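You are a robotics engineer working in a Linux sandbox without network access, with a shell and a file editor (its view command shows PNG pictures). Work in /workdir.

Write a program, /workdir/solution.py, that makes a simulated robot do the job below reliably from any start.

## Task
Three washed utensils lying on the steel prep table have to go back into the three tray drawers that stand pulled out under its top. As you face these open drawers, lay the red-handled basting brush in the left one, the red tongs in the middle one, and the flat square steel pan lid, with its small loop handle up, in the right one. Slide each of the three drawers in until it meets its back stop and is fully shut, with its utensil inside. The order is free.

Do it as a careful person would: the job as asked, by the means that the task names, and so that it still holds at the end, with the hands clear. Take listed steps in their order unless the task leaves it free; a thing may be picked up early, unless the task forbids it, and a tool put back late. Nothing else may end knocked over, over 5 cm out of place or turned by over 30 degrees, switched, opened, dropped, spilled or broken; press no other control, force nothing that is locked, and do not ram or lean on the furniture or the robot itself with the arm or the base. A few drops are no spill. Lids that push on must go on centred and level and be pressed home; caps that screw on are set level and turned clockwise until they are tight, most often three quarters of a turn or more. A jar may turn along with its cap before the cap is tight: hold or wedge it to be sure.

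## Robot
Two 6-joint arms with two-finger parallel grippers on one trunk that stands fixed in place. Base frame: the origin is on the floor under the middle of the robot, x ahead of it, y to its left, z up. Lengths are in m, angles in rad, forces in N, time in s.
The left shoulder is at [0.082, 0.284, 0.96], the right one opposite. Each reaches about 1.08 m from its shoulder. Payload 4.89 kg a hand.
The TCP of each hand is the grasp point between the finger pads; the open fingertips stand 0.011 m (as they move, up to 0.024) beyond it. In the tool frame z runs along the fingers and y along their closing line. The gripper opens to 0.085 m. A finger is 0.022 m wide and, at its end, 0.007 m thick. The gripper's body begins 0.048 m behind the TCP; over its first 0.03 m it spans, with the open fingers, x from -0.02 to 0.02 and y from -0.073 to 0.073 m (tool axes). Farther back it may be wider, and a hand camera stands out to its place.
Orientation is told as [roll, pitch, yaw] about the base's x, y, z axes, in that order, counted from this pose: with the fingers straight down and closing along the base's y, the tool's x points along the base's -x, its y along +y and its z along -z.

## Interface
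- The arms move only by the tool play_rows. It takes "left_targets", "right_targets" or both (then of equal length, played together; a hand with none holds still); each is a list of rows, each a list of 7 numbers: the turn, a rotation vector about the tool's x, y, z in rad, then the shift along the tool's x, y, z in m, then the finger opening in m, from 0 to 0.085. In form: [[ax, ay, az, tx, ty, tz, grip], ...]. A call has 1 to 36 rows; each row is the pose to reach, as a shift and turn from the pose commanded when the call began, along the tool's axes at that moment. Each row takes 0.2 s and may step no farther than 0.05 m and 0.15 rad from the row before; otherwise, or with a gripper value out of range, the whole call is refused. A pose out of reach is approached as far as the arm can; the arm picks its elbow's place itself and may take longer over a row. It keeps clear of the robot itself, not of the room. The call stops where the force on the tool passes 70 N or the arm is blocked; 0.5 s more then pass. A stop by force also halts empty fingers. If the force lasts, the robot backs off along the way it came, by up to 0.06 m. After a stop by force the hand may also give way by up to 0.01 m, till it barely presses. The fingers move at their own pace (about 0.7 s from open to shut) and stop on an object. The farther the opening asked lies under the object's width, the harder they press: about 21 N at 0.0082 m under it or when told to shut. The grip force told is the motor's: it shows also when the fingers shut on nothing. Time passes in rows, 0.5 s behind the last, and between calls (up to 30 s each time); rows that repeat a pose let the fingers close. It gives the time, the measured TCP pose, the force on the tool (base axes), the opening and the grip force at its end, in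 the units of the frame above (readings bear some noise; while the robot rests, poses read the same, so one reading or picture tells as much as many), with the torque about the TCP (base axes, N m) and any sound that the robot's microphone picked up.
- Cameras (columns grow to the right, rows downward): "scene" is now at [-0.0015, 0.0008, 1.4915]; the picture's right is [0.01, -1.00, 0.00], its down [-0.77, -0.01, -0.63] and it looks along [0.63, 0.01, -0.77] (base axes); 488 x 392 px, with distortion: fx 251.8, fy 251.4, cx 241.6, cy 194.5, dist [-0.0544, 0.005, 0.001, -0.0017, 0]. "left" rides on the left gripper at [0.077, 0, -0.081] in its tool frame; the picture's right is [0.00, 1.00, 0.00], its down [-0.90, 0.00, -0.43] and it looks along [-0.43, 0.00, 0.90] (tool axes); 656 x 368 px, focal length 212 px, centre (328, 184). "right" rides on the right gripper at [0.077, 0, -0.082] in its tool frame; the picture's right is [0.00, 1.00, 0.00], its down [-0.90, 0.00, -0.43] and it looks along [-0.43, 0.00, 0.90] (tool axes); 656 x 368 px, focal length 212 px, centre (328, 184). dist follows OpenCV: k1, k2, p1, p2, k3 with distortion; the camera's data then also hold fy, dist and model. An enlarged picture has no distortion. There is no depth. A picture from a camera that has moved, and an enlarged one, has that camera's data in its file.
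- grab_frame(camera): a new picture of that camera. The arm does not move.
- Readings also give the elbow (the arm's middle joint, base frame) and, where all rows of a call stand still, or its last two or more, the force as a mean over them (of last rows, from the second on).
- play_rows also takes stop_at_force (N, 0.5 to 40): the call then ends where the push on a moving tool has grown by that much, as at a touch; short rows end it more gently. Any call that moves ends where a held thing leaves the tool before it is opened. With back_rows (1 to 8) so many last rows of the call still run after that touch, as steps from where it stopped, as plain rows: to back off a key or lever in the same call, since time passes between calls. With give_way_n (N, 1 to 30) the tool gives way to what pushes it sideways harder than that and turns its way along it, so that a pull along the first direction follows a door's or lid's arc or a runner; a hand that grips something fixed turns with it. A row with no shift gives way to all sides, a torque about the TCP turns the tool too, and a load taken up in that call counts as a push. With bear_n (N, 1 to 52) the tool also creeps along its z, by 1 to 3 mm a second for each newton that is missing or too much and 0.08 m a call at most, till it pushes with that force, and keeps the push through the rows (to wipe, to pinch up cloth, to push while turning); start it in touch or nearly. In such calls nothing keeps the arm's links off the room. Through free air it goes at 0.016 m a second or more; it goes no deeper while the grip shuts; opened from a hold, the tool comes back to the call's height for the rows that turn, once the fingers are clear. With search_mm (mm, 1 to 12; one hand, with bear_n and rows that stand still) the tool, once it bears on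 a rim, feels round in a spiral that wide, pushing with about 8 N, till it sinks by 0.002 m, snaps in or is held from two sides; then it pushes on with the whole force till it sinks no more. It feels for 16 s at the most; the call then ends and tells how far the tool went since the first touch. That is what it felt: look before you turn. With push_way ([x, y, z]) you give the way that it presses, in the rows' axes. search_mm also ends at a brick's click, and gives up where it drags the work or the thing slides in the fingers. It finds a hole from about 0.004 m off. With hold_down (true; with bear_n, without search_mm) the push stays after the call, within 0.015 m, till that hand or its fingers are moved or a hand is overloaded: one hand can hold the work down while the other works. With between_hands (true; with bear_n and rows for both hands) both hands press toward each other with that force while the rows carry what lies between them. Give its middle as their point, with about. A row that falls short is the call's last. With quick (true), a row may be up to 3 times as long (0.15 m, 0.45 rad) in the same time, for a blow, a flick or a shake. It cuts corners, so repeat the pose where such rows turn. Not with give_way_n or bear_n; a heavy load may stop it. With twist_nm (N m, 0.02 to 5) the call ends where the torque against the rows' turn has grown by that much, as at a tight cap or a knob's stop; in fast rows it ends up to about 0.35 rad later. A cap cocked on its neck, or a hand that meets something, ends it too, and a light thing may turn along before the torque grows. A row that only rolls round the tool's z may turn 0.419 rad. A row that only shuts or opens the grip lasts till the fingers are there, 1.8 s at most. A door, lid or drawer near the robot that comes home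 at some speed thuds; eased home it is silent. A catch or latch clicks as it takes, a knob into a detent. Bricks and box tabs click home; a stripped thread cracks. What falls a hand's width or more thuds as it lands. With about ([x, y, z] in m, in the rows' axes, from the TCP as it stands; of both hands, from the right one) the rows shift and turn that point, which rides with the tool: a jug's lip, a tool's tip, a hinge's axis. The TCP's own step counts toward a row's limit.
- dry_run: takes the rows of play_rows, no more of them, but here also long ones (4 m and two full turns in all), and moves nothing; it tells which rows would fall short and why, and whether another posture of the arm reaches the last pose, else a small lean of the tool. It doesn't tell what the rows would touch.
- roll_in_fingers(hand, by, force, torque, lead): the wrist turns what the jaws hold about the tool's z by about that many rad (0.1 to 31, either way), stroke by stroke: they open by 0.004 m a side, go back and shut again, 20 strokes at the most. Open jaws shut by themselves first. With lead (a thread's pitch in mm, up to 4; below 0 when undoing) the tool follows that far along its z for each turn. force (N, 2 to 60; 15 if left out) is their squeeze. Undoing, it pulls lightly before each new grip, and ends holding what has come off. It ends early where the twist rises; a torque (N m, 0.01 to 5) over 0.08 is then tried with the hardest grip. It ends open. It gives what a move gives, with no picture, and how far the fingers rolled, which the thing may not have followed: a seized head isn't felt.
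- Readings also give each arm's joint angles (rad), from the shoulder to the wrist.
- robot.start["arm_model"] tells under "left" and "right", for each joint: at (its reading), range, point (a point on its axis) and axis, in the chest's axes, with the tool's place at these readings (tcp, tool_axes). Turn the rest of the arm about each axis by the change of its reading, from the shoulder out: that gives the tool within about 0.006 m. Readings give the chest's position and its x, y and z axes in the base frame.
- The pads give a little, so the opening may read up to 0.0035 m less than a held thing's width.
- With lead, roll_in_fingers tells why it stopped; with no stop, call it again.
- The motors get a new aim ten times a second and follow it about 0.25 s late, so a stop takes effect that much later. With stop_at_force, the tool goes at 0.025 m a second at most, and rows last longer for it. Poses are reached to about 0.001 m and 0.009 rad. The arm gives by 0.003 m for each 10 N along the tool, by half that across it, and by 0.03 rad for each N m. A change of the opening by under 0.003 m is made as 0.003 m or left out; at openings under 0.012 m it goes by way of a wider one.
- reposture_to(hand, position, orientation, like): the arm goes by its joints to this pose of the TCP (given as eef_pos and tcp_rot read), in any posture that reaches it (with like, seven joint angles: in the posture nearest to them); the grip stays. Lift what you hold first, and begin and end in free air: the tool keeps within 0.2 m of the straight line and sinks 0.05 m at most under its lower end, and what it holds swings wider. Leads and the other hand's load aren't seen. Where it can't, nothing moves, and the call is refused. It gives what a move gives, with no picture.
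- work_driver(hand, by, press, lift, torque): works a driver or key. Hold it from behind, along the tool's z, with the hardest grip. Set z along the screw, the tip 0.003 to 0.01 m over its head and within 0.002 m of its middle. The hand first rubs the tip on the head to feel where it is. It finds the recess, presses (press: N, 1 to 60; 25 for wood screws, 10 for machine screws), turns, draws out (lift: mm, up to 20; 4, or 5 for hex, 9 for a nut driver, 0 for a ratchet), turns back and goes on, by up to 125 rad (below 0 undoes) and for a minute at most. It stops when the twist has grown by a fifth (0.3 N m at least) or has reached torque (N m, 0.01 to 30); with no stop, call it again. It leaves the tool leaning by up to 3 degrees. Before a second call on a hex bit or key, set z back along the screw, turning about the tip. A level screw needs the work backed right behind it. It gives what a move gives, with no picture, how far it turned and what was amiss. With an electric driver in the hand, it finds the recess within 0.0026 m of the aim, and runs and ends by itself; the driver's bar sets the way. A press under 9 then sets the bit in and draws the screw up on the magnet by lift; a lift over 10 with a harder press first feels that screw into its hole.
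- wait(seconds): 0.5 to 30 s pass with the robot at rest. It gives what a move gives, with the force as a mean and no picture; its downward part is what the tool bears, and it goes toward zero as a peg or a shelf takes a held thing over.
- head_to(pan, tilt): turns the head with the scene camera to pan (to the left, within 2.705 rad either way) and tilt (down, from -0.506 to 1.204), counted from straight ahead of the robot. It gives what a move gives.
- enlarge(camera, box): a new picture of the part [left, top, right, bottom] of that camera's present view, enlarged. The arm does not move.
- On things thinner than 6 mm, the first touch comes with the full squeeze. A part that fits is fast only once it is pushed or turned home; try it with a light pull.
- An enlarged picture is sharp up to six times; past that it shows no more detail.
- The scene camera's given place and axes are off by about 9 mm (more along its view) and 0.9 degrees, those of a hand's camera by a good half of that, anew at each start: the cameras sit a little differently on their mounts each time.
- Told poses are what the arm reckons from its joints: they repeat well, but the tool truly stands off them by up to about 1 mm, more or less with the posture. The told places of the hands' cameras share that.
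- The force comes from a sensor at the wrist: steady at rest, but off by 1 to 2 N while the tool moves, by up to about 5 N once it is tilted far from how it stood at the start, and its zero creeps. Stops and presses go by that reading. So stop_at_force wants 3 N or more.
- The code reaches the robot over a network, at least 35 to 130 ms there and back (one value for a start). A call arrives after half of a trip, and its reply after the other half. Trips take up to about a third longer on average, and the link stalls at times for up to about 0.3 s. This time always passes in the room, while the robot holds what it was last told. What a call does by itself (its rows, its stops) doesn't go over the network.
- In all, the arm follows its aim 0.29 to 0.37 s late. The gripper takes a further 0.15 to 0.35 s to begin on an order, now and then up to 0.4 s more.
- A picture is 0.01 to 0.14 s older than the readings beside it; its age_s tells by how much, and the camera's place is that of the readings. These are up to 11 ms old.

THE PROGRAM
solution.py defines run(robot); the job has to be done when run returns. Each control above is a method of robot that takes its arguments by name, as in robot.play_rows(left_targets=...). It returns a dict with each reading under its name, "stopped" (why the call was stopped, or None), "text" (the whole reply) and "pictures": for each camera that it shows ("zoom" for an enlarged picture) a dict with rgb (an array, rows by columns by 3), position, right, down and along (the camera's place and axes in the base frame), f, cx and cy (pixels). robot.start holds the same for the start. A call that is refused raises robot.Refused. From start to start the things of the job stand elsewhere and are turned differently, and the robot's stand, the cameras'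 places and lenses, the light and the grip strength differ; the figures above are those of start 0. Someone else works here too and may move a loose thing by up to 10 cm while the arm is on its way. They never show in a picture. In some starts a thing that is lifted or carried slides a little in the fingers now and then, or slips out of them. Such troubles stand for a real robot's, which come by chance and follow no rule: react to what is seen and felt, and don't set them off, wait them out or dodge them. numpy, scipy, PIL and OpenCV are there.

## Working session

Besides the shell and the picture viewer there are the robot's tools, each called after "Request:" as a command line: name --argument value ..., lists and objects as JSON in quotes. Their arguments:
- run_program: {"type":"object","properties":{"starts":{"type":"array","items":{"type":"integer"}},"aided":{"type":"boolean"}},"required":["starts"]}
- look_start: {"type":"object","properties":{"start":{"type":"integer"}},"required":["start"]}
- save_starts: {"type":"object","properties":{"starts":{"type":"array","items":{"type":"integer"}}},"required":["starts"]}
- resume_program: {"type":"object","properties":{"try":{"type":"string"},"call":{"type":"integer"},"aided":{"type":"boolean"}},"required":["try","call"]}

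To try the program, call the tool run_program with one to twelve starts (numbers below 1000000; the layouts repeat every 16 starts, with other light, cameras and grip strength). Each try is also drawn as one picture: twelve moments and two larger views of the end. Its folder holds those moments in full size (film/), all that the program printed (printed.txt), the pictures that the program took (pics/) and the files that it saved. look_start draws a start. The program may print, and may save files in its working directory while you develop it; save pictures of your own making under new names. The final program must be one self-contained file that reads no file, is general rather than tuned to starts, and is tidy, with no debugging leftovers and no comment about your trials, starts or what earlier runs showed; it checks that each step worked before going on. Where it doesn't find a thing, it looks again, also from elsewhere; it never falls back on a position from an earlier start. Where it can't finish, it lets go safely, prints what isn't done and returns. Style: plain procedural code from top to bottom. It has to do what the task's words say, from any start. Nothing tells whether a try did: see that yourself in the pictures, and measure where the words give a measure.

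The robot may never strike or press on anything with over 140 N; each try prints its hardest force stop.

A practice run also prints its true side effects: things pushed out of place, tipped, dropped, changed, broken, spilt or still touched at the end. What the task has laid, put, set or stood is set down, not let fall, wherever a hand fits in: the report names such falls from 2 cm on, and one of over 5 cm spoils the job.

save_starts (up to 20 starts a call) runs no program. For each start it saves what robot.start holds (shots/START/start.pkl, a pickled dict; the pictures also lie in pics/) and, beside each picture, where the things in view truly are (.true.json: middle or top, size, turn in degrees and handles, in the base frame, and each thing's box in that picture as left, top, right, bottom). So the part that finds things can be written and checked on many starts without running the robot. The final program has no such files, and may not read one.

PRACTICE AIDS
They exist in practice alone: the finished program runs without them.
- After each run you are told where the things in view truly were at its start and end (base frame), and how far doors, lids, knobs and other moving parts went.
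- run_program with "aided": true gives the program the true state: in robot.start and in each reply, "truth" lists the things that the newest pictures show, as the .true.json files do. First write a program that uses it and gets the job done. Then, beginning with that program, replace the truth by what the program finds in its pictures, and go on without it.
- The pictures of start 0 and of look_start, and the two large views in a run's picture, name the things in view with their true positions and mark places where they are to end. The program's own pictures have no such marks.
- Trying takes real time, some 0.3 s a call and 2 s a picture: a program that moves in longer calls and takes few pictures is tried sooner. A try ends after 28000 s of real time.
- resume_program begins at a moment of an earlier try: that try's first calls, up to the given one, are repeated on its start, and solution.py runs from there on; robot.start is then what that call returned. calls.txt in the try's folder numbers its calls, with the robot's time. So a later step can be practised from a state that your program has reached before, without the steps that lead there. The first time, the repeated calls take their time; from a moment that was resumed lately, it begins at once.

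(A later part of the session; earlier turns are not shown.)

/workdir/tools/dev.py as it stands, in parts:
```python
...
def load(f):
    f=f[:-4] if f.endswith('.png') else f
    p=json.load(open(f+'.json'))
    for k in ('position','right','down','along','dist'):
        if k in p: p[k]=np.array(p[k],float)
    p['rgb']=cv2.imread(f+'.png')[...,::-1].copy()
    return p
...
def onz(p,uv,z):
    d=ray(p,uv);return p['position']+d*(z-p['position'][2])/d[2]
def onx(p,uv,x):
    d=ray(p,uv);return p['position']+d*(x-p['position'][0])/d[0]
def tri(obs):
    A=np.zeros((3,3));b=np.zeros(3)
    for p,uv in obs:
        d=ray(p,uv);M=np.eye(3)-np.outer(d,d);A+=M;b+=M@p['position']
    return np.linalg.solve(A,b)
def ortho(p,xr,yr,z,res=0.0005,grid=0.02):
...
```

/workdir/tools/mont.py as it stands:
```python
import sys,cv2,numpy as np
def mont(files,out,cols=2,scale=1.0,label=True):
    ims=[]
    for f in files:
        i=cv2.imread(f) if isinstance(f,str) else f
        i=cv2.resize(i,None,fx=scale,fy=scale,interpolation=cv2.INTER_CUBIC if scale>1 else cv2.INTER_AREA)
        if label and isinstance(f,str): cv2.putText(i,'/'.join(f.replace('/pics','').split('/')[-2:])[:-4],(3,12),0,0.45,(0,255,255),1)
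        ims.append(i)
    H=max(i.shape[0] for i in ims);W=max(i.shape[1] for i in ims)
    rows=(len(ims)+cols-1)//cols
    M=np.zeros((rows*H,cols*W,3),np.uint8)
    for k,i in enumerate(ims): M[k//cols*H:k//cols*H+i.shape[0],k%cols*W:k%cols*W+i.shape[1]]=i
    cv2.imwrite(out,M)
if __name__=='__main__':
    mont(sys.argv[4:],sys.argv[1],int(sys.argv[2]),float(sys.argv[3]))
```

View /workdir/views/a.png

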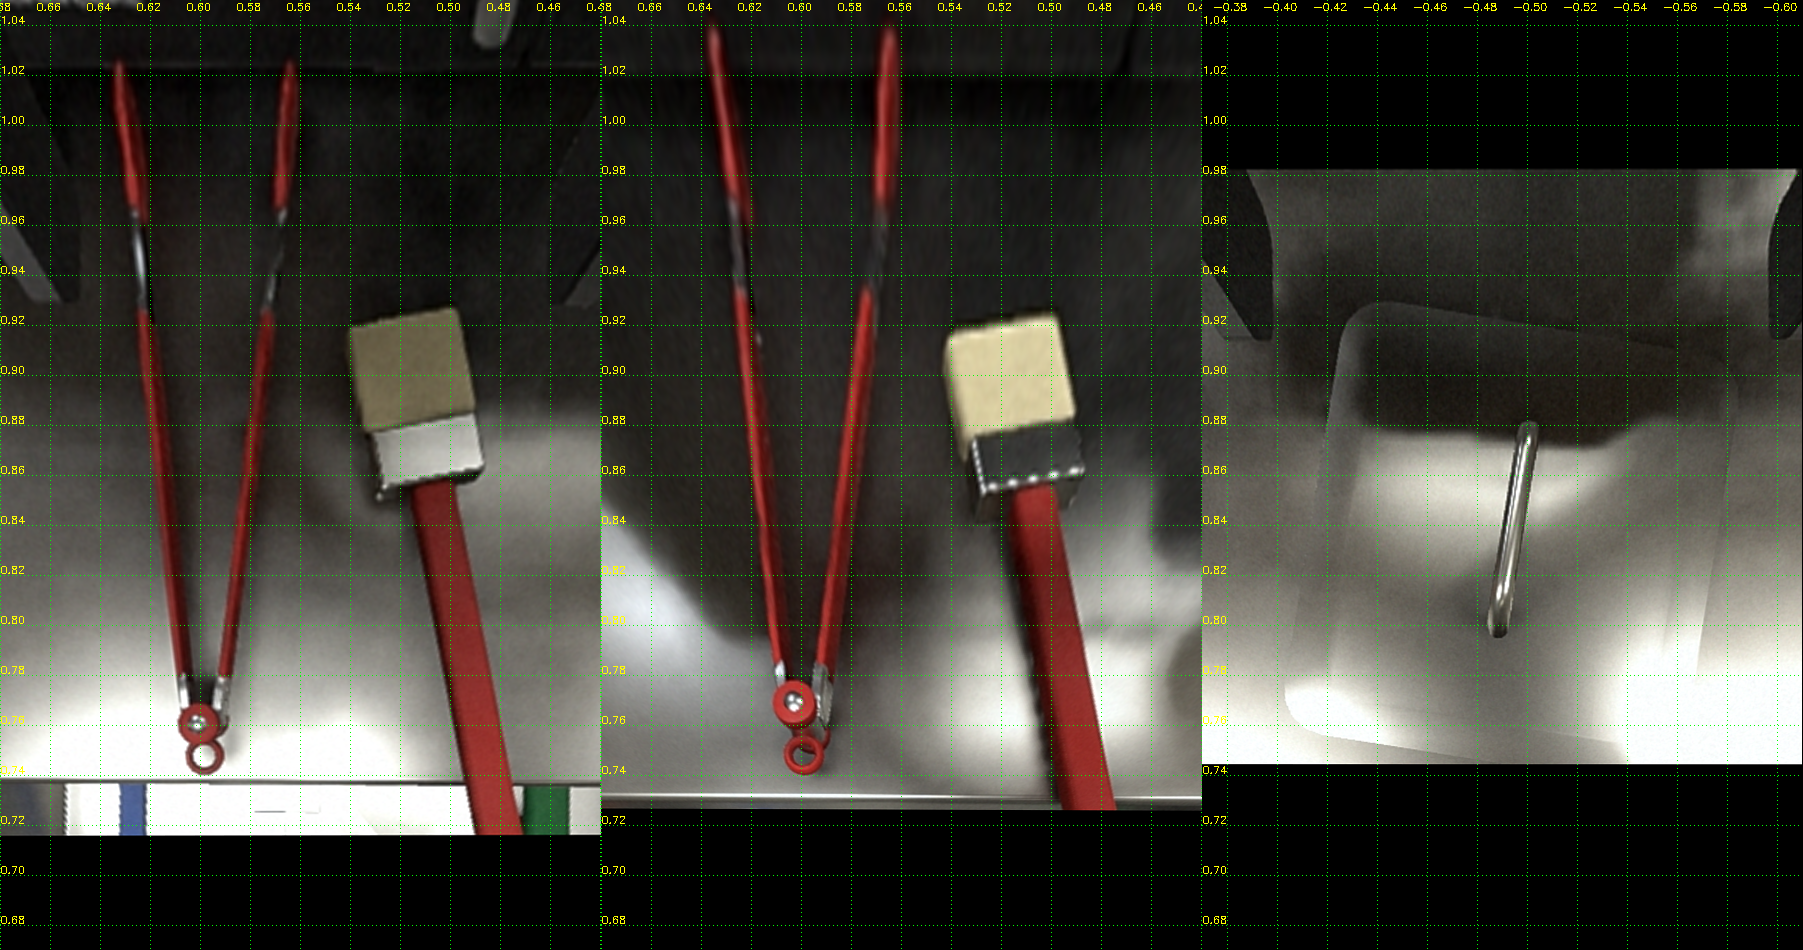

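```bash
cd /workdir; cat > solution.py <<'E'
import numpy as np, pickle, time
from scipy.spatial.transform import Rotation as Rot
R0=np.diag([-1.,1,-1])
def rot(r): return Rot.from_euler('xyz',r).as_matrix()@R0
def run(robot):
    S={'r':robot.start}
    def move(h,p,rpy,g=0.085,**kw):
        r=S['r']; p0=np.array(r[h+'_eef_pos']); Ra=rot(r[h+'_tcp_rot']); Rb=rot(rpy)
        dp=Ra.T@(np.array(p)-p0); rv=Rot.from_matrix(Ra.T@Rb).as_rotvec()
        n=int(max(np.linalg.norm(dp)/(0.04 if not kw else 0.01),np.linalg.norm(rv)/0.13))+1
        rows=[list(rv*k/n)+list(dp*k/n)+[g] for k in range(1,n+1)]
        S['r']=r=robot.play_rows(**{h+'_targets':rows},**kw)
        print(h,p,rpy,'->',r[h+'_eef_pos'],r[h+'_tcp_rot'],r[h+'_gripper_width'],r[h+'_contact_force'],r['stopped'],r['t'])
    def pic(c): robot.grab_frame(camera=c)
    move('right',[0.5,-0.05,1.15],[0,0,1.5708],0.085)
    move('left',[0.5,0.45,1.15],[0,0,0],0.085)
    move('left',[0.5,0.25,1.3],[0,0,0],0.085)
    robot.head_to(pan=0.0,tilt=0.35)
    pic('scene')
    robot.enlarge(camera='scene',box=[180,80,400,330])
    move('left',[0.45,0.536,1.05],[0,0,0]); 
    move('right',[0.45,-0.7,1.15],[0,0,0],0.085)
    pic('left')
    move('left',[0.75,0.536,1.05],[0,0,0]); pic('left')
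    move('left',[0.5,0.536,0.95],[0,-0.6,0]); pic('left')
    move('left',[0.55,0.92,1.0],[0,0,0])
    move('left',[0.6,0.92,0.85],[0,0,-1.5708]); pic('left')
    move('left',[0.6,0.9,0.85],[-0.6,0,-1.5708]) 
    move('left',[0.6,0.92,0.85],[0,-0.6,-1.5708]); pic('left')
    move('left',[0.6,0.92,1.05],[0,0,0]); 
    # table top at several openings
    for g in (0.0,0.02,0.04,0.06,0.085):
        move('left',[0.78,0.72,0.94],[0,0,0],g)
        move('left',[0.78,0.72,0.912],[0,0,0],g)
        move('left',[0.78,0.72,0.88],[0,0,0],g,stop_at_force=4)
    move('left',[0.78,0.72,0.94],[0,0,0],0)
    move('left',[0.68,0.60,0.94],[0,0,0],0)
    move('left',[0.70,0.60,0.885],[0,0,0],0)
    move('left',[0.74,0.60,0.885],[0,0,0],0,stop_at_force=4)
    move('left',[0.68,0.60,0.94],[0,0,0],0)
    move('left',[0.463,0.536,0.89],[0,0,0],0)
    move('left',[0.463,0.536,0.80],[0,0,0],0,stop_at_force=4)
    move('left',[0.463,0.536,0.89],[0,0,0],0)
    move('left',[0.6,0.49,0.89],[0,0,0],0)
    move('left',[0.6,0.49,0.76],[0,0,0],0)
    move('left',[0.6,0.49,0.72],[0,0,0],0,stop_at_force=4)
    move('left',[0.6,0.49,0.92],[0,0,0],0)
    # right drawer: push shut
    move('right',[0.40,-0.5,1.0],[0,-0.3,0],0)
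    move('right',[0.42,-0.5,0.77],[0,-0.5,0],0)
    move('right',[0.46,-0.5,0.77],[0,-0.5,0],0,stop_at_force=3); print(S['r']['text'])
    move('right',[0.50,-0.5,0.77],[0,-0.7,0],0,stop_at_force=30)
    move('right',[0.60,-0.5,0.76],[0,-0.9,0],0)
    move('right',[0.70,-0.5,0.75],[0,-0.9,0],0); print(S['r']['text'])
    move('right',[0.78,-0.5,0.75],[0,-0.9,0],0,stop_at_force=10); print(S['r']['text'])
    pic('right')
    move('right',[0.62,-0.5,0.78],[0,-0.9,0],0.085);pic('right')
E
```

```text
(no output)
```

Request:
run_program --starts '[13]' --aided true

```text
start 13: the program ran to its end; ended at 87 s after 57 calls; force stops 0; side effects: none; picture: runs/003_start13/film.png
truly, at the start (base frame, m): basting brush middle [0.808, 0.498, 0.887], turned 11.0 degrees; tool drawer tray top [0.7, 0.536, 0.719], turned -90.0 degrees; tool drawer middle [0.604, 0.535, 0.753], slid to 0.3 (shut 0.0, open 0.368); tongs middle [0.885, 0.615, 0.895], turned 0.0 degrees; scoop drawer tray top [0.7, 0.079, 0.719], turned -90.0 degrees; scoop drawer middle [0.604, 0.078, 0.753], slid to 0.3 (shut 0.0, open 0.368); sixth-size pan lid middle [0.837, -0.491, 0.898], turned -10.0 degrees; lid drawer tray top [0.7, -0.378, 0.719], turned -90.0 degrees; lid drawer middle [0.604, -0.379, 0.753], slid to 0.3 (shut 0.0, open 0.368); mug middle [0.83, 0.334, 0.926], turned -90.0 degrees; microwave power dial middle [1.01, 0.417, 1.074], turned to 180.0 degrees (shut 0.0, open 180.0); scraper middle [0.69, 0.386, 0.729], turned 0.0 degrees; wet radish middle [0.788, 0.174, 0.893], turned -90.0 degrees; microwave timer dial middle [1.01, 0.417, 0.977], turned to 0.0 degrees (shut 0.0, open 300.0); turner middle [0.685, 0.586, 0.728], turned 0.0 degrees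; wet radish middle [0.787, 0.131, 0.893], turned -89.0 degrees
truly, at the end (base frame, m): basting brush middle [0.808, 0.498, 0.887], turned 11.0 degrees; tool drawer tray top [0.7, 0.536, 0.719], turned -90.0 degrees; tool drawer middle [0.604, 0.535, 0.753], slid to 0.3 (shut 0.0, open 0.368); tongs middle [0.885, 0.615, 0.895], turned 0.0 degrees; scoop drawer tray top [0.7, 0.079, 0.719], turned -90.0 degrees; scoop drawer middle [0.604, 0.078, 0.753], slid to 0.3 (shut 0.0, open 0.368); sixth-size pan lid middle [0.837, -0.491, 0.898], turned -10.0 degrees; lid drawer middle [0.904, -0.379, 0.753], slid to -0.0 (shut 0.0, open 0.368); turner middle [0.685, 0.586, 0.728], turned 0.0 degrees; scraper middle [0.69, 0.386, 0.729], turned 0.0 degrees; mug middle [0.83, 0.334, 0.926], turned -90.0 degrees; spatula middle [0.67, 0.686, 0.725], turned 0.0 degrees; whisk middle [0.7, 0.209, 0.746], turned 0.0 degrees; wet radish middle [0.788, 0.174, 0.893], turned -90.0 degrees; slice of bread middle [0.929, -0.7, 0.887]; wet radish middle [0.787, 0.131, 0.893], turned -89.0 degrees
truly, parts that move: tool drawer slides from 0 (shut) to 368 (open) mm: 300 at the start, 300 to 300 on the way, 300 at the end; scoop drawer slides from 0 (shut) to 368 (open) mm: 300 at the start, 300 to 300 on the way, 300 at the end; lid drawer slides from 0 (shut) to 368 (open) mm: 300 at the start, -0 to 300 on the way, -0 at the end; microwave power dial turns from 0 (shut) to 180 (open) degrees: 180 at the start, 180 to 180 on the way, 180 at the end; microwave timer dial turns from 0 (shut) to 300 (open) degrees: 0 at the start, 0 to 0 on the way, 0 at the end; spinner basket turns from 0 (shut) to 360 (open) degrees: -0 at the start, -0 to -0 on the way, -0 at the end; microwave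 door turns from 0 (shut) to 100 (open) degrees: 0 at the start, 0 to 0 on the way, 0 at the end; wrap drawer slides from 0 (shut) to 368 (open) mm: 0 at the start, 0 to 0 on the way, 0 at the end
-0.9, -0.9, -0.8] None 80.0
right [0.6, -0.5, 0.76] [0, -0.9, 0] -> [0.5967, -0.5006, 0.7623] [-0.009, -0.904, 0.004] 0.0 [-13.2, -2.9, 3.1] None 81.9
right [0.7, -0.5, 0.75] [0, -0.9, 0] -> [0.7002, -0.4995, 0.7511] [0.007, -0.902, 0.0] 0.0 [-12.9, -4.2, 3.9] None 83.2
t: 83.2
left_eef_pos: [0.6009, 0.4889, 0.9194]
left_tcp_rot: [-0.002, 0.004, 0.0]
left_contact_force: [0.3, -0.5, -0.5]
left_ft_torque: [0.07, 0.05, 0.02]
left_gripper_width: 0.0
left_finger_force: 21.9
left_joint angles: [-0.375, 0.237, 0.0, 1.904, 2.136, 1.571, -0.374]
left_elbow: [0.1551, 0.4501, 1.3731]
right_eef_pos: [0.7002, -0.4995, 0.7511]
right_tcp_rot: [0.007, -0.902, 0.0]
right_contact_force: [-12.9, -4.2, 3.9]
right_ft_torque: [0.15, -0.28, 0.08]
right_gripper_width: 0.0
right_finger_force: 17.9
right_joint angles: [-0.475, 0.922, 0.0, 2.136, 3.899, 1.197, -0.309]
right_elbow: [0.364, -0.5688, 1.2169]
right joints allow a turn about the tool's z of: [3.316, -2.618]
chest position: [-0.0001, 0.0, 0.9599]
chest axes: [[1.0, 0.0001, 0.0004], [-0.0001, 1.0, 0.0], [-0.0004, 0.0, 1.0]]
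head pan, tilt: [0.002, 0.353]
right [0.78, -0.5, 0.75] [0, -0.9, 0] -> [0.7265, -0.4992, 0.7492] [0.005, -0.897, 0.0] 0.0 [-1.8, -0.8, -0.1] stopped in row 4 (right hand): the force on the tool changed by as much as was asked; the commanded pose now lies on the row's line, as far along as the tool got 85.3
t: 85.3
left_eef_pos: [0.6013, 0.4888, 0.9191]
left_tcp_rot: [-0.002, 0.004, 0.0]
left_contact_force: [0.4, 0.0, -0.6]
left_ft_torque: [-0.01, 0.06, 0.01]
left_gripper_width: 0.0
left_finger_force: 22.2
left_joint angles: [-0.375, 0.237, 0.0, 1.904, 2.136, 1.571, -0.374]
left_elbow: [0.1551, 0.4501, 1.3731]
right_eef_pos: [0.7265, -0.4992, 0.7492]
right_tcp_rot: [0.005, -0.897, 0.0]
right_contact_force: [-1.8, -0.8, -0.1]
right_ft_torque: [0.14, -0.19, 0.15]
right_gripper_width: 0.0
right_finger_force: 20.2
right_joint angles: [-0.449, 0.932, 0.0, 2.063, 3.838, 1.22, -0.291]
right_elbow: [0.3708, -0.5611, 1.2128]
right joints allow a turn about the tool's z of: [3.316, -2.618]
chest position: [0.0002, 0.0, 0.9599]
chest axes: [[1.0, 0.0, 0.0], [0.0, 1.0, 0.0], [0.0, 0.0, 1.0]]
head pan, tilt: [0.002, 0.353]
heard: thud
stopped in row 4 (right hand): the force on the tool changed by as much as was asked; the commanded pose now lies on the row's line, as far along as the tool got
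right [0.62, -0.5, 0.78] [0, -0.9, 0] -> [0.6202, -0.4994, 0.7788] [0.0, -0.901, -0.004] 0.0852 [0.5, -0.6, -1.6] None 87.3
```

```bash
cd /workdir; grep -E '^(left|right) \[' runs/003_start13/printed.txt | sed -e 's/; the commanded.*got//' -e 's/stopped in row/STOP/' -e 's/(.*hand): the force on the tool changed by as much as was asked//' | tail -42; P=runs/003_start13/pics; ls $P | grep png | tr '\n' ' '; python3 tools/mont.py views/a.png 3 1 $(ls $P/*.png | grep -v 000_)
```

```text
left [0.75, 0.536, 1.05] [0, 0, 0] -> [0.7502, 0.5359, 1.0504] [0.005, 0.003, 0.003] 0.0852 [-0.3, 0.1, -0.9] None 17.7
left [0.5, 0.536, 0.95] [0, -0.6, 0] -> [0.4995, 0.537, 0.949] [-0.003, -0.604, 0.001] 0.0852 [-1.4, -0.8, -0.4] None 20.1
left [0.55, 0.92, 1.0] [0, 0, 0] -> [0.5507, 0.9197, 1.0003] [-0.002, 0.003, -0.002] 0.0852 [0.4, -0.4, -1.1] None 22.8
left [0.6, 0.92, 0.85] [0, 0, -1.5708] -> [0.6004, 0.9199, 0.8495] [0.0, 0.007, -1.569] 0.0852 [0.4, -0.5, -0.4] None 26.1
left [0.6, 0.9, 0.85] [-0.6, 0, -1.5708] -> [0.5999, 0.8999, 0.8506] [-0.6, -0.007, -1.571] 0.0852 [0.8, 0.6, -0.5] None 27.9
left [0.6, 0.92, 0.85] [0, -0.6, -1.5708] -> [0.5999, 0.921, 0.8497] [0.003, -0.592, -1.574] 0.0852 [0.2, -1.9, 0.1] None 30.0
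left [0.6, 0.92, 1.05] [0, 0, 0] -> [0.6008, 0.9206, 1.0503] [-0.002, 0.003, 0.003] 0.0852 [0.1, -0.4, -1.1] None 33.4
left [0.78, 0.72, 0.94] [0, 0, 0] -> [0.7792, 0.7181, 0.9407] [-0.001, 0.002, -0.002] 0.0 [0.5, -0.2, -0.7] None 35.7
left [0.78, 0.72, 0.912] [0, 0, 0] -> [0.78, 0.7207, 0.9121] [-0.003, 0.0, -0.002] 0.0 [0.7, -0.8, -0.3] None 36.6
left [0.78, 0.72, 0.88] [0, 0, 0] -> [0.7802, 0.721, 0.904] [-0.003, 0.0, -0.002] 0.0 [-0.1, -1.3, -0.5] STOP 3  37.9
left [0.78, 0.72, 0.94] [0, 0, 0] -> [0.7801, 0.7197, 0.9401] [0.0, -0.003, -0.002] 0.0201 [-0.2, -1.0, -1.8] None 39.5
left [0.78, 0.72, 0.912] [0, 0, 0] -> [0.7799, 0.7205, 0.9121] [-0.002, -0.002, 0.007] 0.0201 [1.3, 0.1, -1.5] None 40.4
left [0.78, 0.72, 0.88] [0, 0, 0] -> [0.7798, 0.7202, 0.9042] [-0.002, 0.0, 0.007] 0.0201 [0.0, -0.5, 0.8] STOP 3  41.7
left [0.78, 0.72, 0.94] [0, 0, 0] -> [0.7796, 0.7195, 0.94] [0.007, -0.002, -0.003] 0.0399 [-0.2, 0.3, -0.8] None 43.2
left [0.78, 0.72, 0.912] [0, 0, 0] -> [0.7806, 0.7202, 0.9128] [-0.002, 0.002, -0.003] 0.0399 [0.5, -0.5, -0.7] None 44.1
left [0.78, 0.72, 0.88] [0, 0, 0] -> [0.78, 0.7202, 0.9026] [-0.002, 0.002, -0.003] 0.0399 [-0.9, -0.5, 0.5] STOP 3  45.5
left [0.78, 0.72, 0.94] [0, 0, 0] -> [0.7799, 0.7194, 0.9398] [-0.002, 0.002, -0.003] 0.06 [0.9, 0.3, -0.7] None 47.1
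left [0.78, 0.72, 0.912] [0, 0, 0] -> [0.7802, 0.7207, 0.9124] [0.005, -0.003, 0.006] 0.06 [0.1, -0.5, -0.8] None 48.1
left [0.78, 0.72, 0.88] [0, 0, 0] -> [0.78, 0.7209, 0.8991] [0.003, -0.003, 0.006] 0.06 [-0.2, 0.3, 1.3] STOP 3  49.7
left [0.78, 0.72, 0.94] [0, 0, 0] -> [0.78, 0.7197, 0.9399] [-0.002, 0.005, -0.004] 0.0849 [0.3, -0.3, -1.1] None 50.8
left [0.78, 0.72, 0.912] [0, 0, 0] -> [0.7803, 0.7199, 0.9116] [-0.002, -0.003, -0.004] 0.0849 [0.1, -0.1, -0.5] None 51.8
left [0.78, 0.72, 0.88] [0, 0, 0] -> [0.7801, 0.7198, 0.8911] [0.0, -0.003, -0.004] 0.0852 [0.3, -0.2, 0.1] STOP 4  53.7
left [0.78, 0.72, 0.94] [0, 0, 0] -> [0.7798, 0.7195, 0.9403] [0.004, 0.0, 0.007] 0.0 [0.1, 0.7, -1.3] None 55.4
left [0.68, 0.6, 0.94] [0, 0, 0] -> [0.68, 0.6004, 0.9403] [0.002, 0.0, 0.0] 0.0 [-0.2, -0.4, -1.6] None 56.9
left [0.7, 0.6, 0.885] [0, 0, 0] -> [0.6995, 0.5998, 0.8851] [0.0, 0.004, 0.0] 0.0 [0.0, -0.8, -0.2] None 58.0
left [0.74, 0.6, 0.885] [0, 0, 0] -> [0.7191, 0.5992, 0.8847] [0.0, 0.004, 0.0] 0.0 [-1.3, -0.8, -0.8] STOP 4  59.8
left [0.68, 0.6, 0.94] [0, 0, 0] -> [0.6793, 0.6008, 0.94] [-0.005, -0.005, 0.0] 0.0 [-0.6, -0.4, -0.6] None 60.9
left [0.463, 0.536, 0.89] [0, 0, 0] -> [0.4631, 0.5366, 0.89] [-0.003, -0.007, 0.0] 0.0 [1.0, 0.1, -0.4] None 62.8
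left [0.463, 0.536, 0.8] [0, 0, 0] -> [0.4634, 0.5366, 0.8589] [-0.003, 0.002, 0.0] 0.0 [1.0, -0.4, 0.4] STOP 5  65.1
left [0.463, 0.536, 0.89] [0, 0, 0] -> [0.463, 0.5353, 0.8901] [0.007, 0.0, 0.0] 0.0 [0.2, 0.0, -1.2] None 66.0
left [0.6, 0.49, 0.89] [0, 0, 0] -> [0.5988, 0.4905, 0.89] [-0.002, 0.003, 0.0] 0.0 [0.2, 0.5, -0.6] None 68.4
left [0.6, 0.49, 0.76] [0, 0, 0] -> [0.6005, 0.4899, 0.7597] [-0.002, -0.002, 0.0] 0.0 [1.0, -0.6, -0.4] None 70.0
left [0.6, 0.49, 0.72] [0, 0, 0] -> [0.6006, 0.4902, 0.743] [-0.003, -0.002, 0.0] 0.0 [0.1, -0.5, -0.3] STOP 3  71.8
left [0.6, 0.49, 0.92] [0, 0, 0] -> [0.6012, 0.4894, 0.9195] [-0.002, 0.004, 0.0] 0.0 [-0.1, -0.1, -1.1] None 74.3
right [0.4, -0.5, 1.0] [0, -0.3, 0] -> [0.4001, -0.5004, 0.9993] [-0.002, -0.303, 0.004] 0.0 [0.0, -0.4, 0.1] None 76.5
right [0.42, -0.5, 0.77] [0, -0.5, 0] -> [0.4135, -0.4991, 0.8399] [0.004, -0.437, -0.003] 0.0 [-0.4, -0.8, -1.1] None 78.2
right [0.46, -0.5, 0.77] [0, -0.5, 0] -> [0.4144, -0.4991, 0.8378] [0.004, -0.437, -0.005] 0.0 [-0.8, -0.9, -0.7] None 79.0
right [0.5, -0.5, 0.77] [0, -0.7, 0] -> [0.4144, -0.4992, 0.8379] [0.004, -0.437, -0.005] 0.0 [-0.9, -0.9, -0.8] None 80.0
right [0.6, -0.5, 0.76] [0, -0.9, 0] -> [0.5967, -0.5006, 0.7623] [-0.009, -0.904, 0.004] 0.0 [-13.2, -2.9, 3.1] None 81.9
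right [0.7, -0.5, 0.75] [0, -0.9, 0] -> [0.7002, -0.4995, 0.7511] [0.007, -0.902, 0.0] 0.0 [-12.9, -4.2, 3.9] None 83.2
right [0.78, -0.5, 0.75] [0, -0.9, 0] -> [0.7265, -0.4992, 0.7492] [0.005, -0.897, 0.0] 0.0 [-1.8, -0.8, -0.1] STOP 4  85.3
right [0.62, -0.5, 0.78] [0, -0.9, 0] -> [0.6202, -0.4994, 0.7788] [0.0, -0.901, -0.004] 0.0852 [0.5, -0.6, -1.6] None 87.3
000_left.png 000_right.png 000_scene.png 006_scene.png 007_zoom.png 011_left.png 013_left.png 015_left.png 019_left.png 023_left.png 069_right.png 071_right.png 
```

View /workdir/views/a.png

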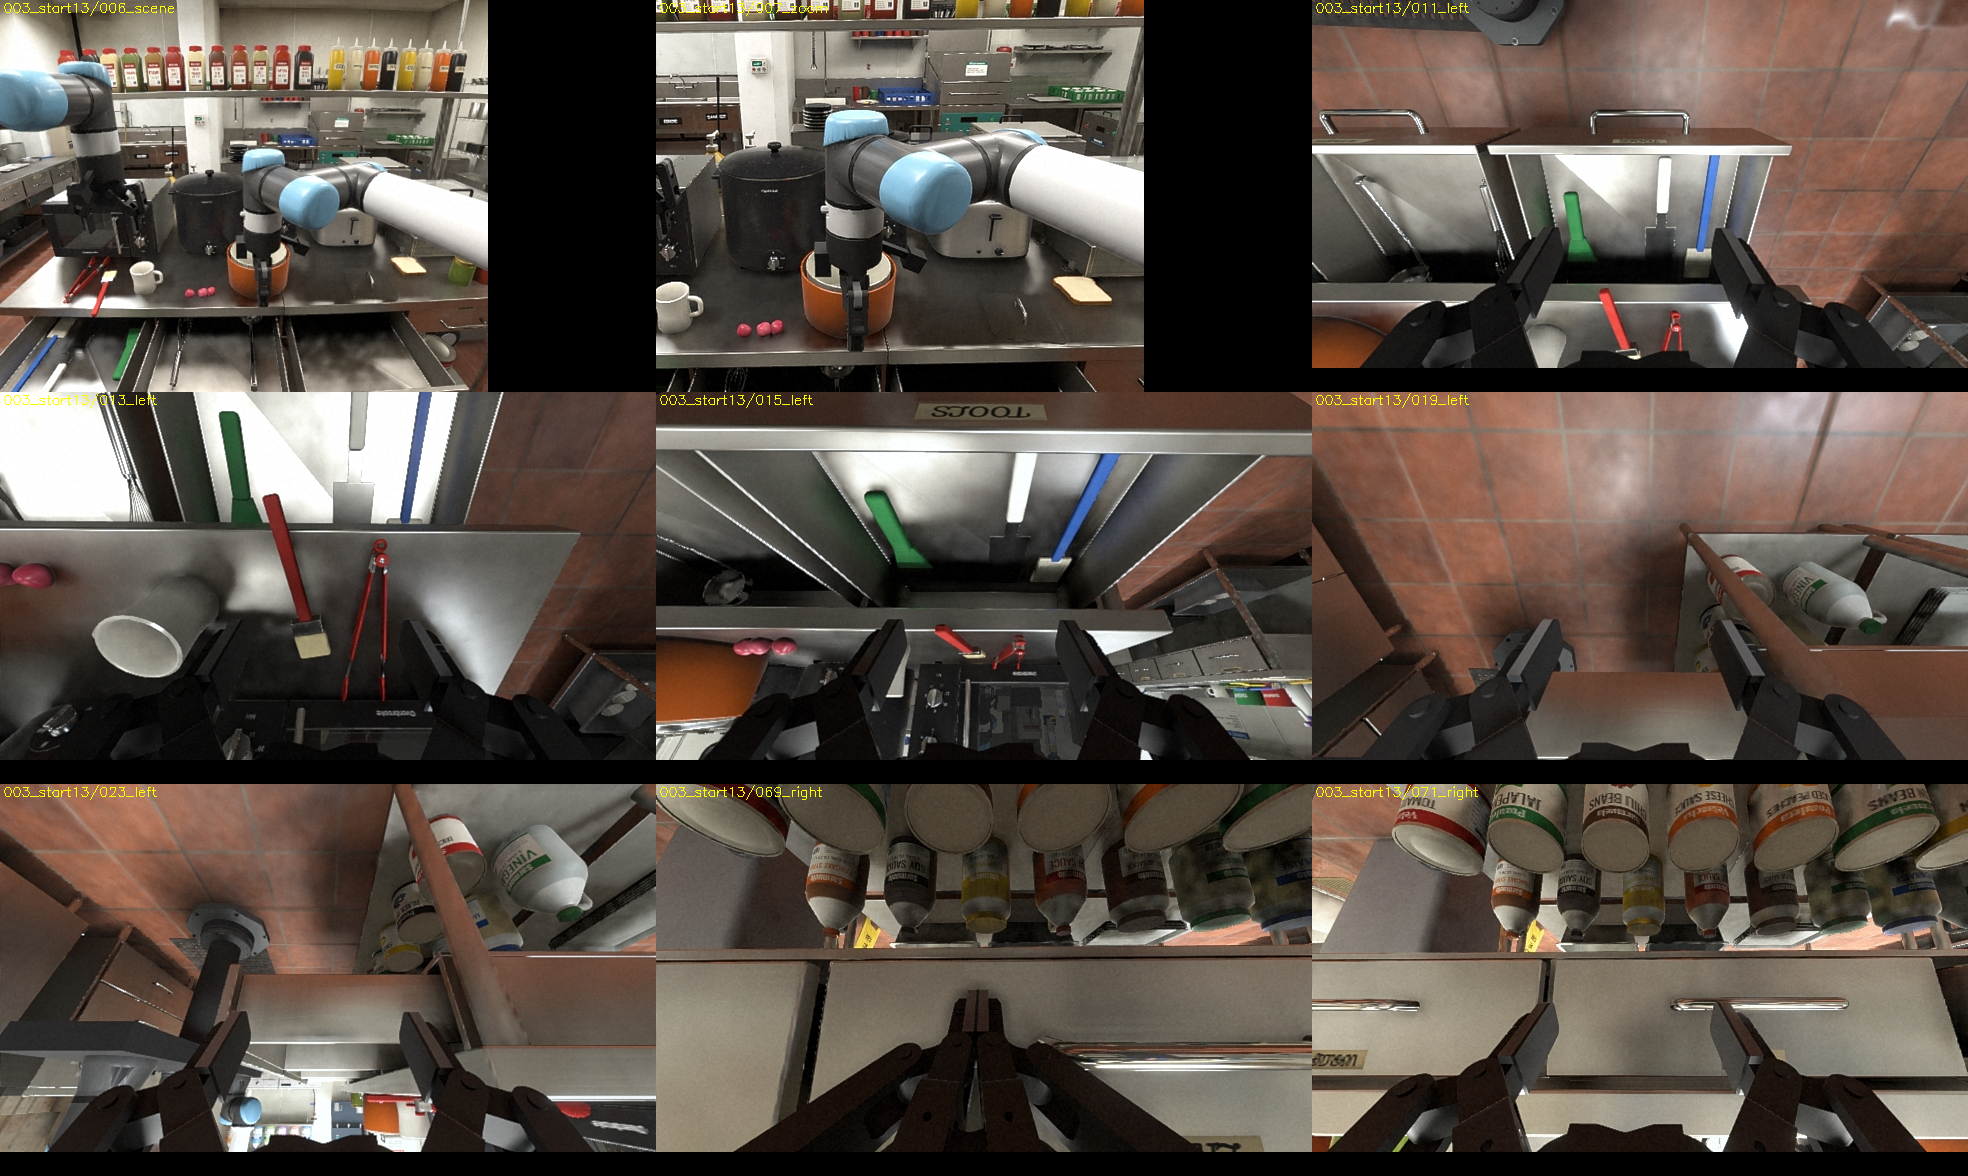

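```bash
cd /workdir; grep -A24 'right \[0.46' runs/003_start13/printed.txt | tail -16;  cat > /tmp/a.py <<'E'
import sys;sys.path.insert(0,'tools')
from dev import *
P='runs/003_start13/pics/';Q='runs/002_start13/pics/'
# column profiles through pictures for y-parallel edges
def strip(f,c0,c1,s=4):
    im=cv2.imread(f+'.png')[:,c0:c1]
    im=cv2.resize(im,None,fx=s,fy=s,interpolation=cv2.INTER_CUBIC)
    for r in range(0,368,10):
        im[r*s+s//2,:12]=(0,255,0);cv2.putText(im,str(r),(14,r*s+6),0,0.4,(0,255,255),1)
    return im[:1240]
mont([strip(P+'011_left',270,340),strip(P+'013_left',320,390),strip(P+'015_left',230,300),strip(Q+'020_left',290,360),strip(Q+'022_right',290,360),strip(P+'071_right',300,370)],'views/a.png',6)
z=cv2.imread(P+'007_zoom.png');cv2.imwrite('views/b.png',cv2.resize(z[100:370,130:400],None,fx=3,fy=3,interpolation=cv2.INTER_CUBIC))
E
python3 /tmp/a.py
```

```text
left_elbow: [0.1551, 0.4501, 1.3731]
right_eef_pos: [0.4144, -0.4991, 0.8378]
right_tcp_rot: [0.004, -0.437, -0.005]
right_contact_force: [-0.8, -0.9, -0.7]
right_ft_torque: [0.15, -0.17, 0.07]
right_gripper_width: 0.0
right_finger_force: 20.2
right_joint angles: [-0.836, -0.073, 0.0, 2.784, 3.012, 1.251, -0.784]
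right_elbow: [0.0441, -0.3921, 1.384]
right hand out of reach, approached as far as the arm can: row 1 (row 1: the arm would meet the robot's body; short by 0.007 m and 0.0 rad)
right joints allow a turn about the tool's z of: [3.84, -2.269]
chest position: [0.0002, 0.0, 0.9599]
chest axes: [[1.0, 0.0, 0.0], [0.0, 1.0, 0.0], [0.0, 0.0, 1.0]]
head pan, tilt: [0.002, 0.353]
right [0.5, -0.5, 0.77] [0, -0.7, 0] -> [0.4144, -0.4992, 0.8379] [0.004, -0.437, -0.005] 0.0 [-0.9, -0.9, -0.8] None 80.0
right [0.6, -0.5, 0.76] [0, -0.9, 0] -> [0.5967, -0.5006, 0.7623] [-0.009, -0.904, 0.004] 0.0 [-13.2, -2.9, 3.1] None 81.9
```

View /workdir/views/a.png

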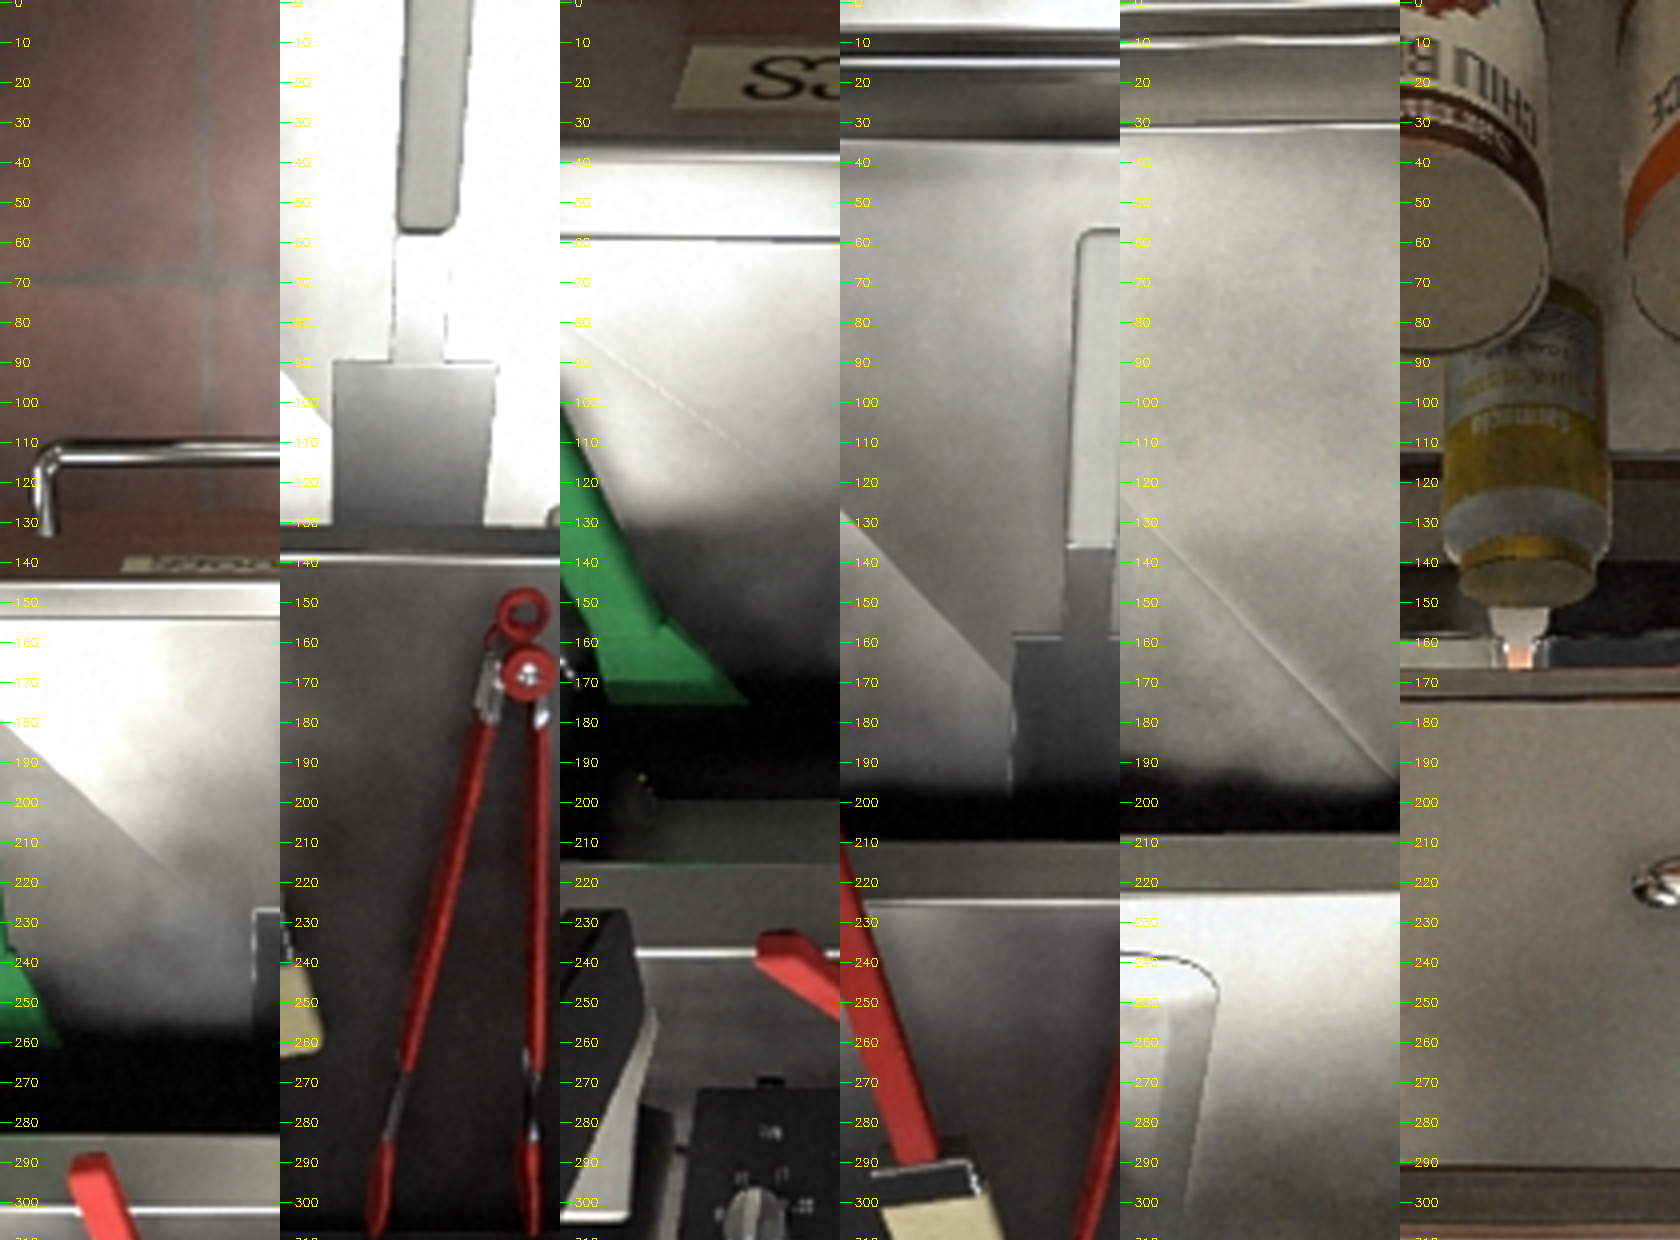

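View /workdir/views/b.png

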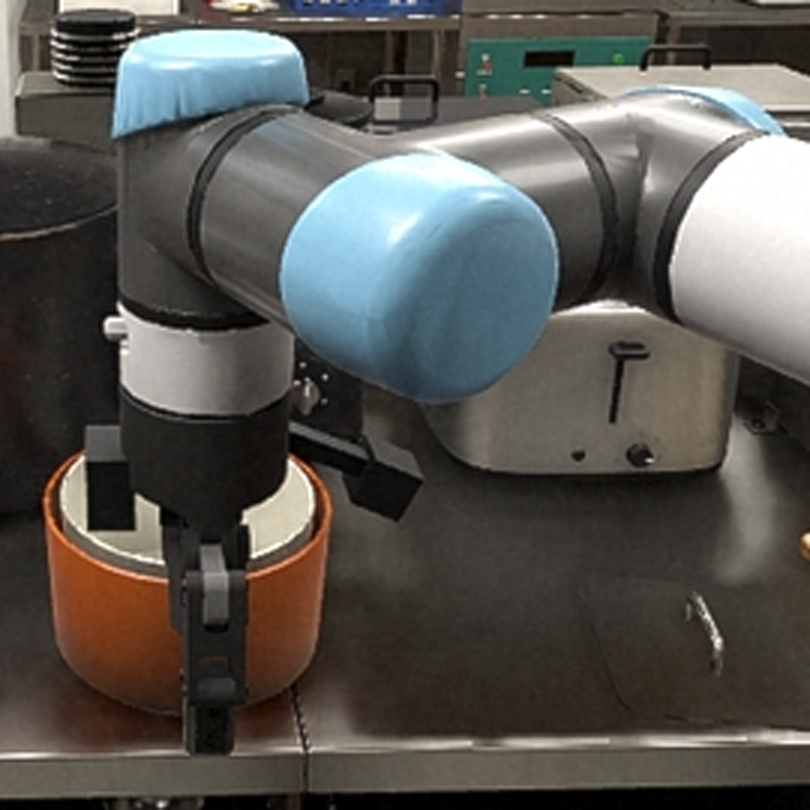

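```bash
cd /workdir; cat > /tmp/a.py <<'E'
import sys;sys.path.insert(0,'tools')
from dev import *
np.set_printoptions(precision=4,suppress=True)
P='runs/003_start13/pics/';Q='runs/002_start13/pics/'
a,b,c,d,e,g=[load(x) for x in (P+'011_left',P+'013_left',P+'015_left',Q+'020_left',Q+'022_right',P+'071_right')]
def t(n,*o): print(n,tri([(p,(328,r)) for p,r in o]))
t('table top edge',(a,302),(b,138.5),(c,237),(d,225))
t('table low edge',(a,283),(b,130.5),(c,215),(d,209.5))
t('panel top front',(a,145),(c,37))
t('panel top back',(a,153.5),(c,59),(d,6.5))
print('rim at .82', onz(d,(328,15),0.82),onz(e,(328,9.5),0.82),' floor',onz(d,(328,34.5),0.719),onz(e,(328,30.5),0.719))
print('handle',onz(a,(328,112),0.76), onz(a,(281,133),0.76),onz(a,(377,133),0.76))
print('closed: panel bottom/top',onx(g,(328,174),0.753),onx(g,(328,291),0.753),onx(g,(328,305),0.73))
print('back floor',onz(c,(328,199),0.719))
z=load(P+'007_zoom')
for n,(u,v) in dict(camtip=(425,478),cambot=(398,520),camin=(345,495),camtop=(365,425),boxl=(86,430),boxb=(88,530),flange=(120,400),flange_r=(290,400),top=(210,50),w2cap=(430,280)).items():
    print(n,onx(z,(130+u/3,100+v/3),0.5)-[0.5,-0.05,1.15])
m=[ortho(d,(0.44,0.80),(0.28,0.80),0.719,0.0006),ortho(d,(0.44,0.80),(0.28,0.80),0.82,0.0006),ortho(load(Q+'025_left'),(0.44,0.80),(-0.18,0.34),0.73,0.0006),ortho(a,(0.40,0.76),(0.28,0.80),0.835,0.0006)]
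mont(m,'views/a.png',2)
E
python3 /tmp/a.py
```

```text
table top edge [0.7346 0.5355 0.8736]
table low edge [0.7321 0.5354 0.8357]
panel top front [0.4514 0.5355 0.843 ]
panel top back [0.4674 0.5357 0.8341]
rim at .82 [0.4721 0.5364 0.82  ] [ 0.4667 -0.3789  0.82  ]  floor [0.4742 0.5363 0.719 ] [ 0.4687 -0.3792  0.719 ]
handle [0.4176 0.534  0.76  ] [0.452  0.4521 0.76  ] [0.4527 0.6187 0.76  ]
closed: panel bottom/top [ 0.753  -0.5002  0.7007] [ 0.753  -0.5001  0.8294] [ 0.73   -0.5     0.8359]
back floor [0.9122 0.5355 0.719 ]
camtip [ 0.     -0.0937  0.0988]
cambot [ 0.     -0.0831  0.0763]
camin [ 0.     -0.0576  0.0897]
camtop [ 0.     -0.0642  0.1262]
boxl [0.     0.0616 0.1236]
boxb [0.     0.061  0.0708]
flange [0.     0.0463 0.1388]
flange_r [ 0.     -0.0297  0.1388]
top [0.     0.0105 0.2965]
w2cap [ 0.     -0.087   0.1967]
```

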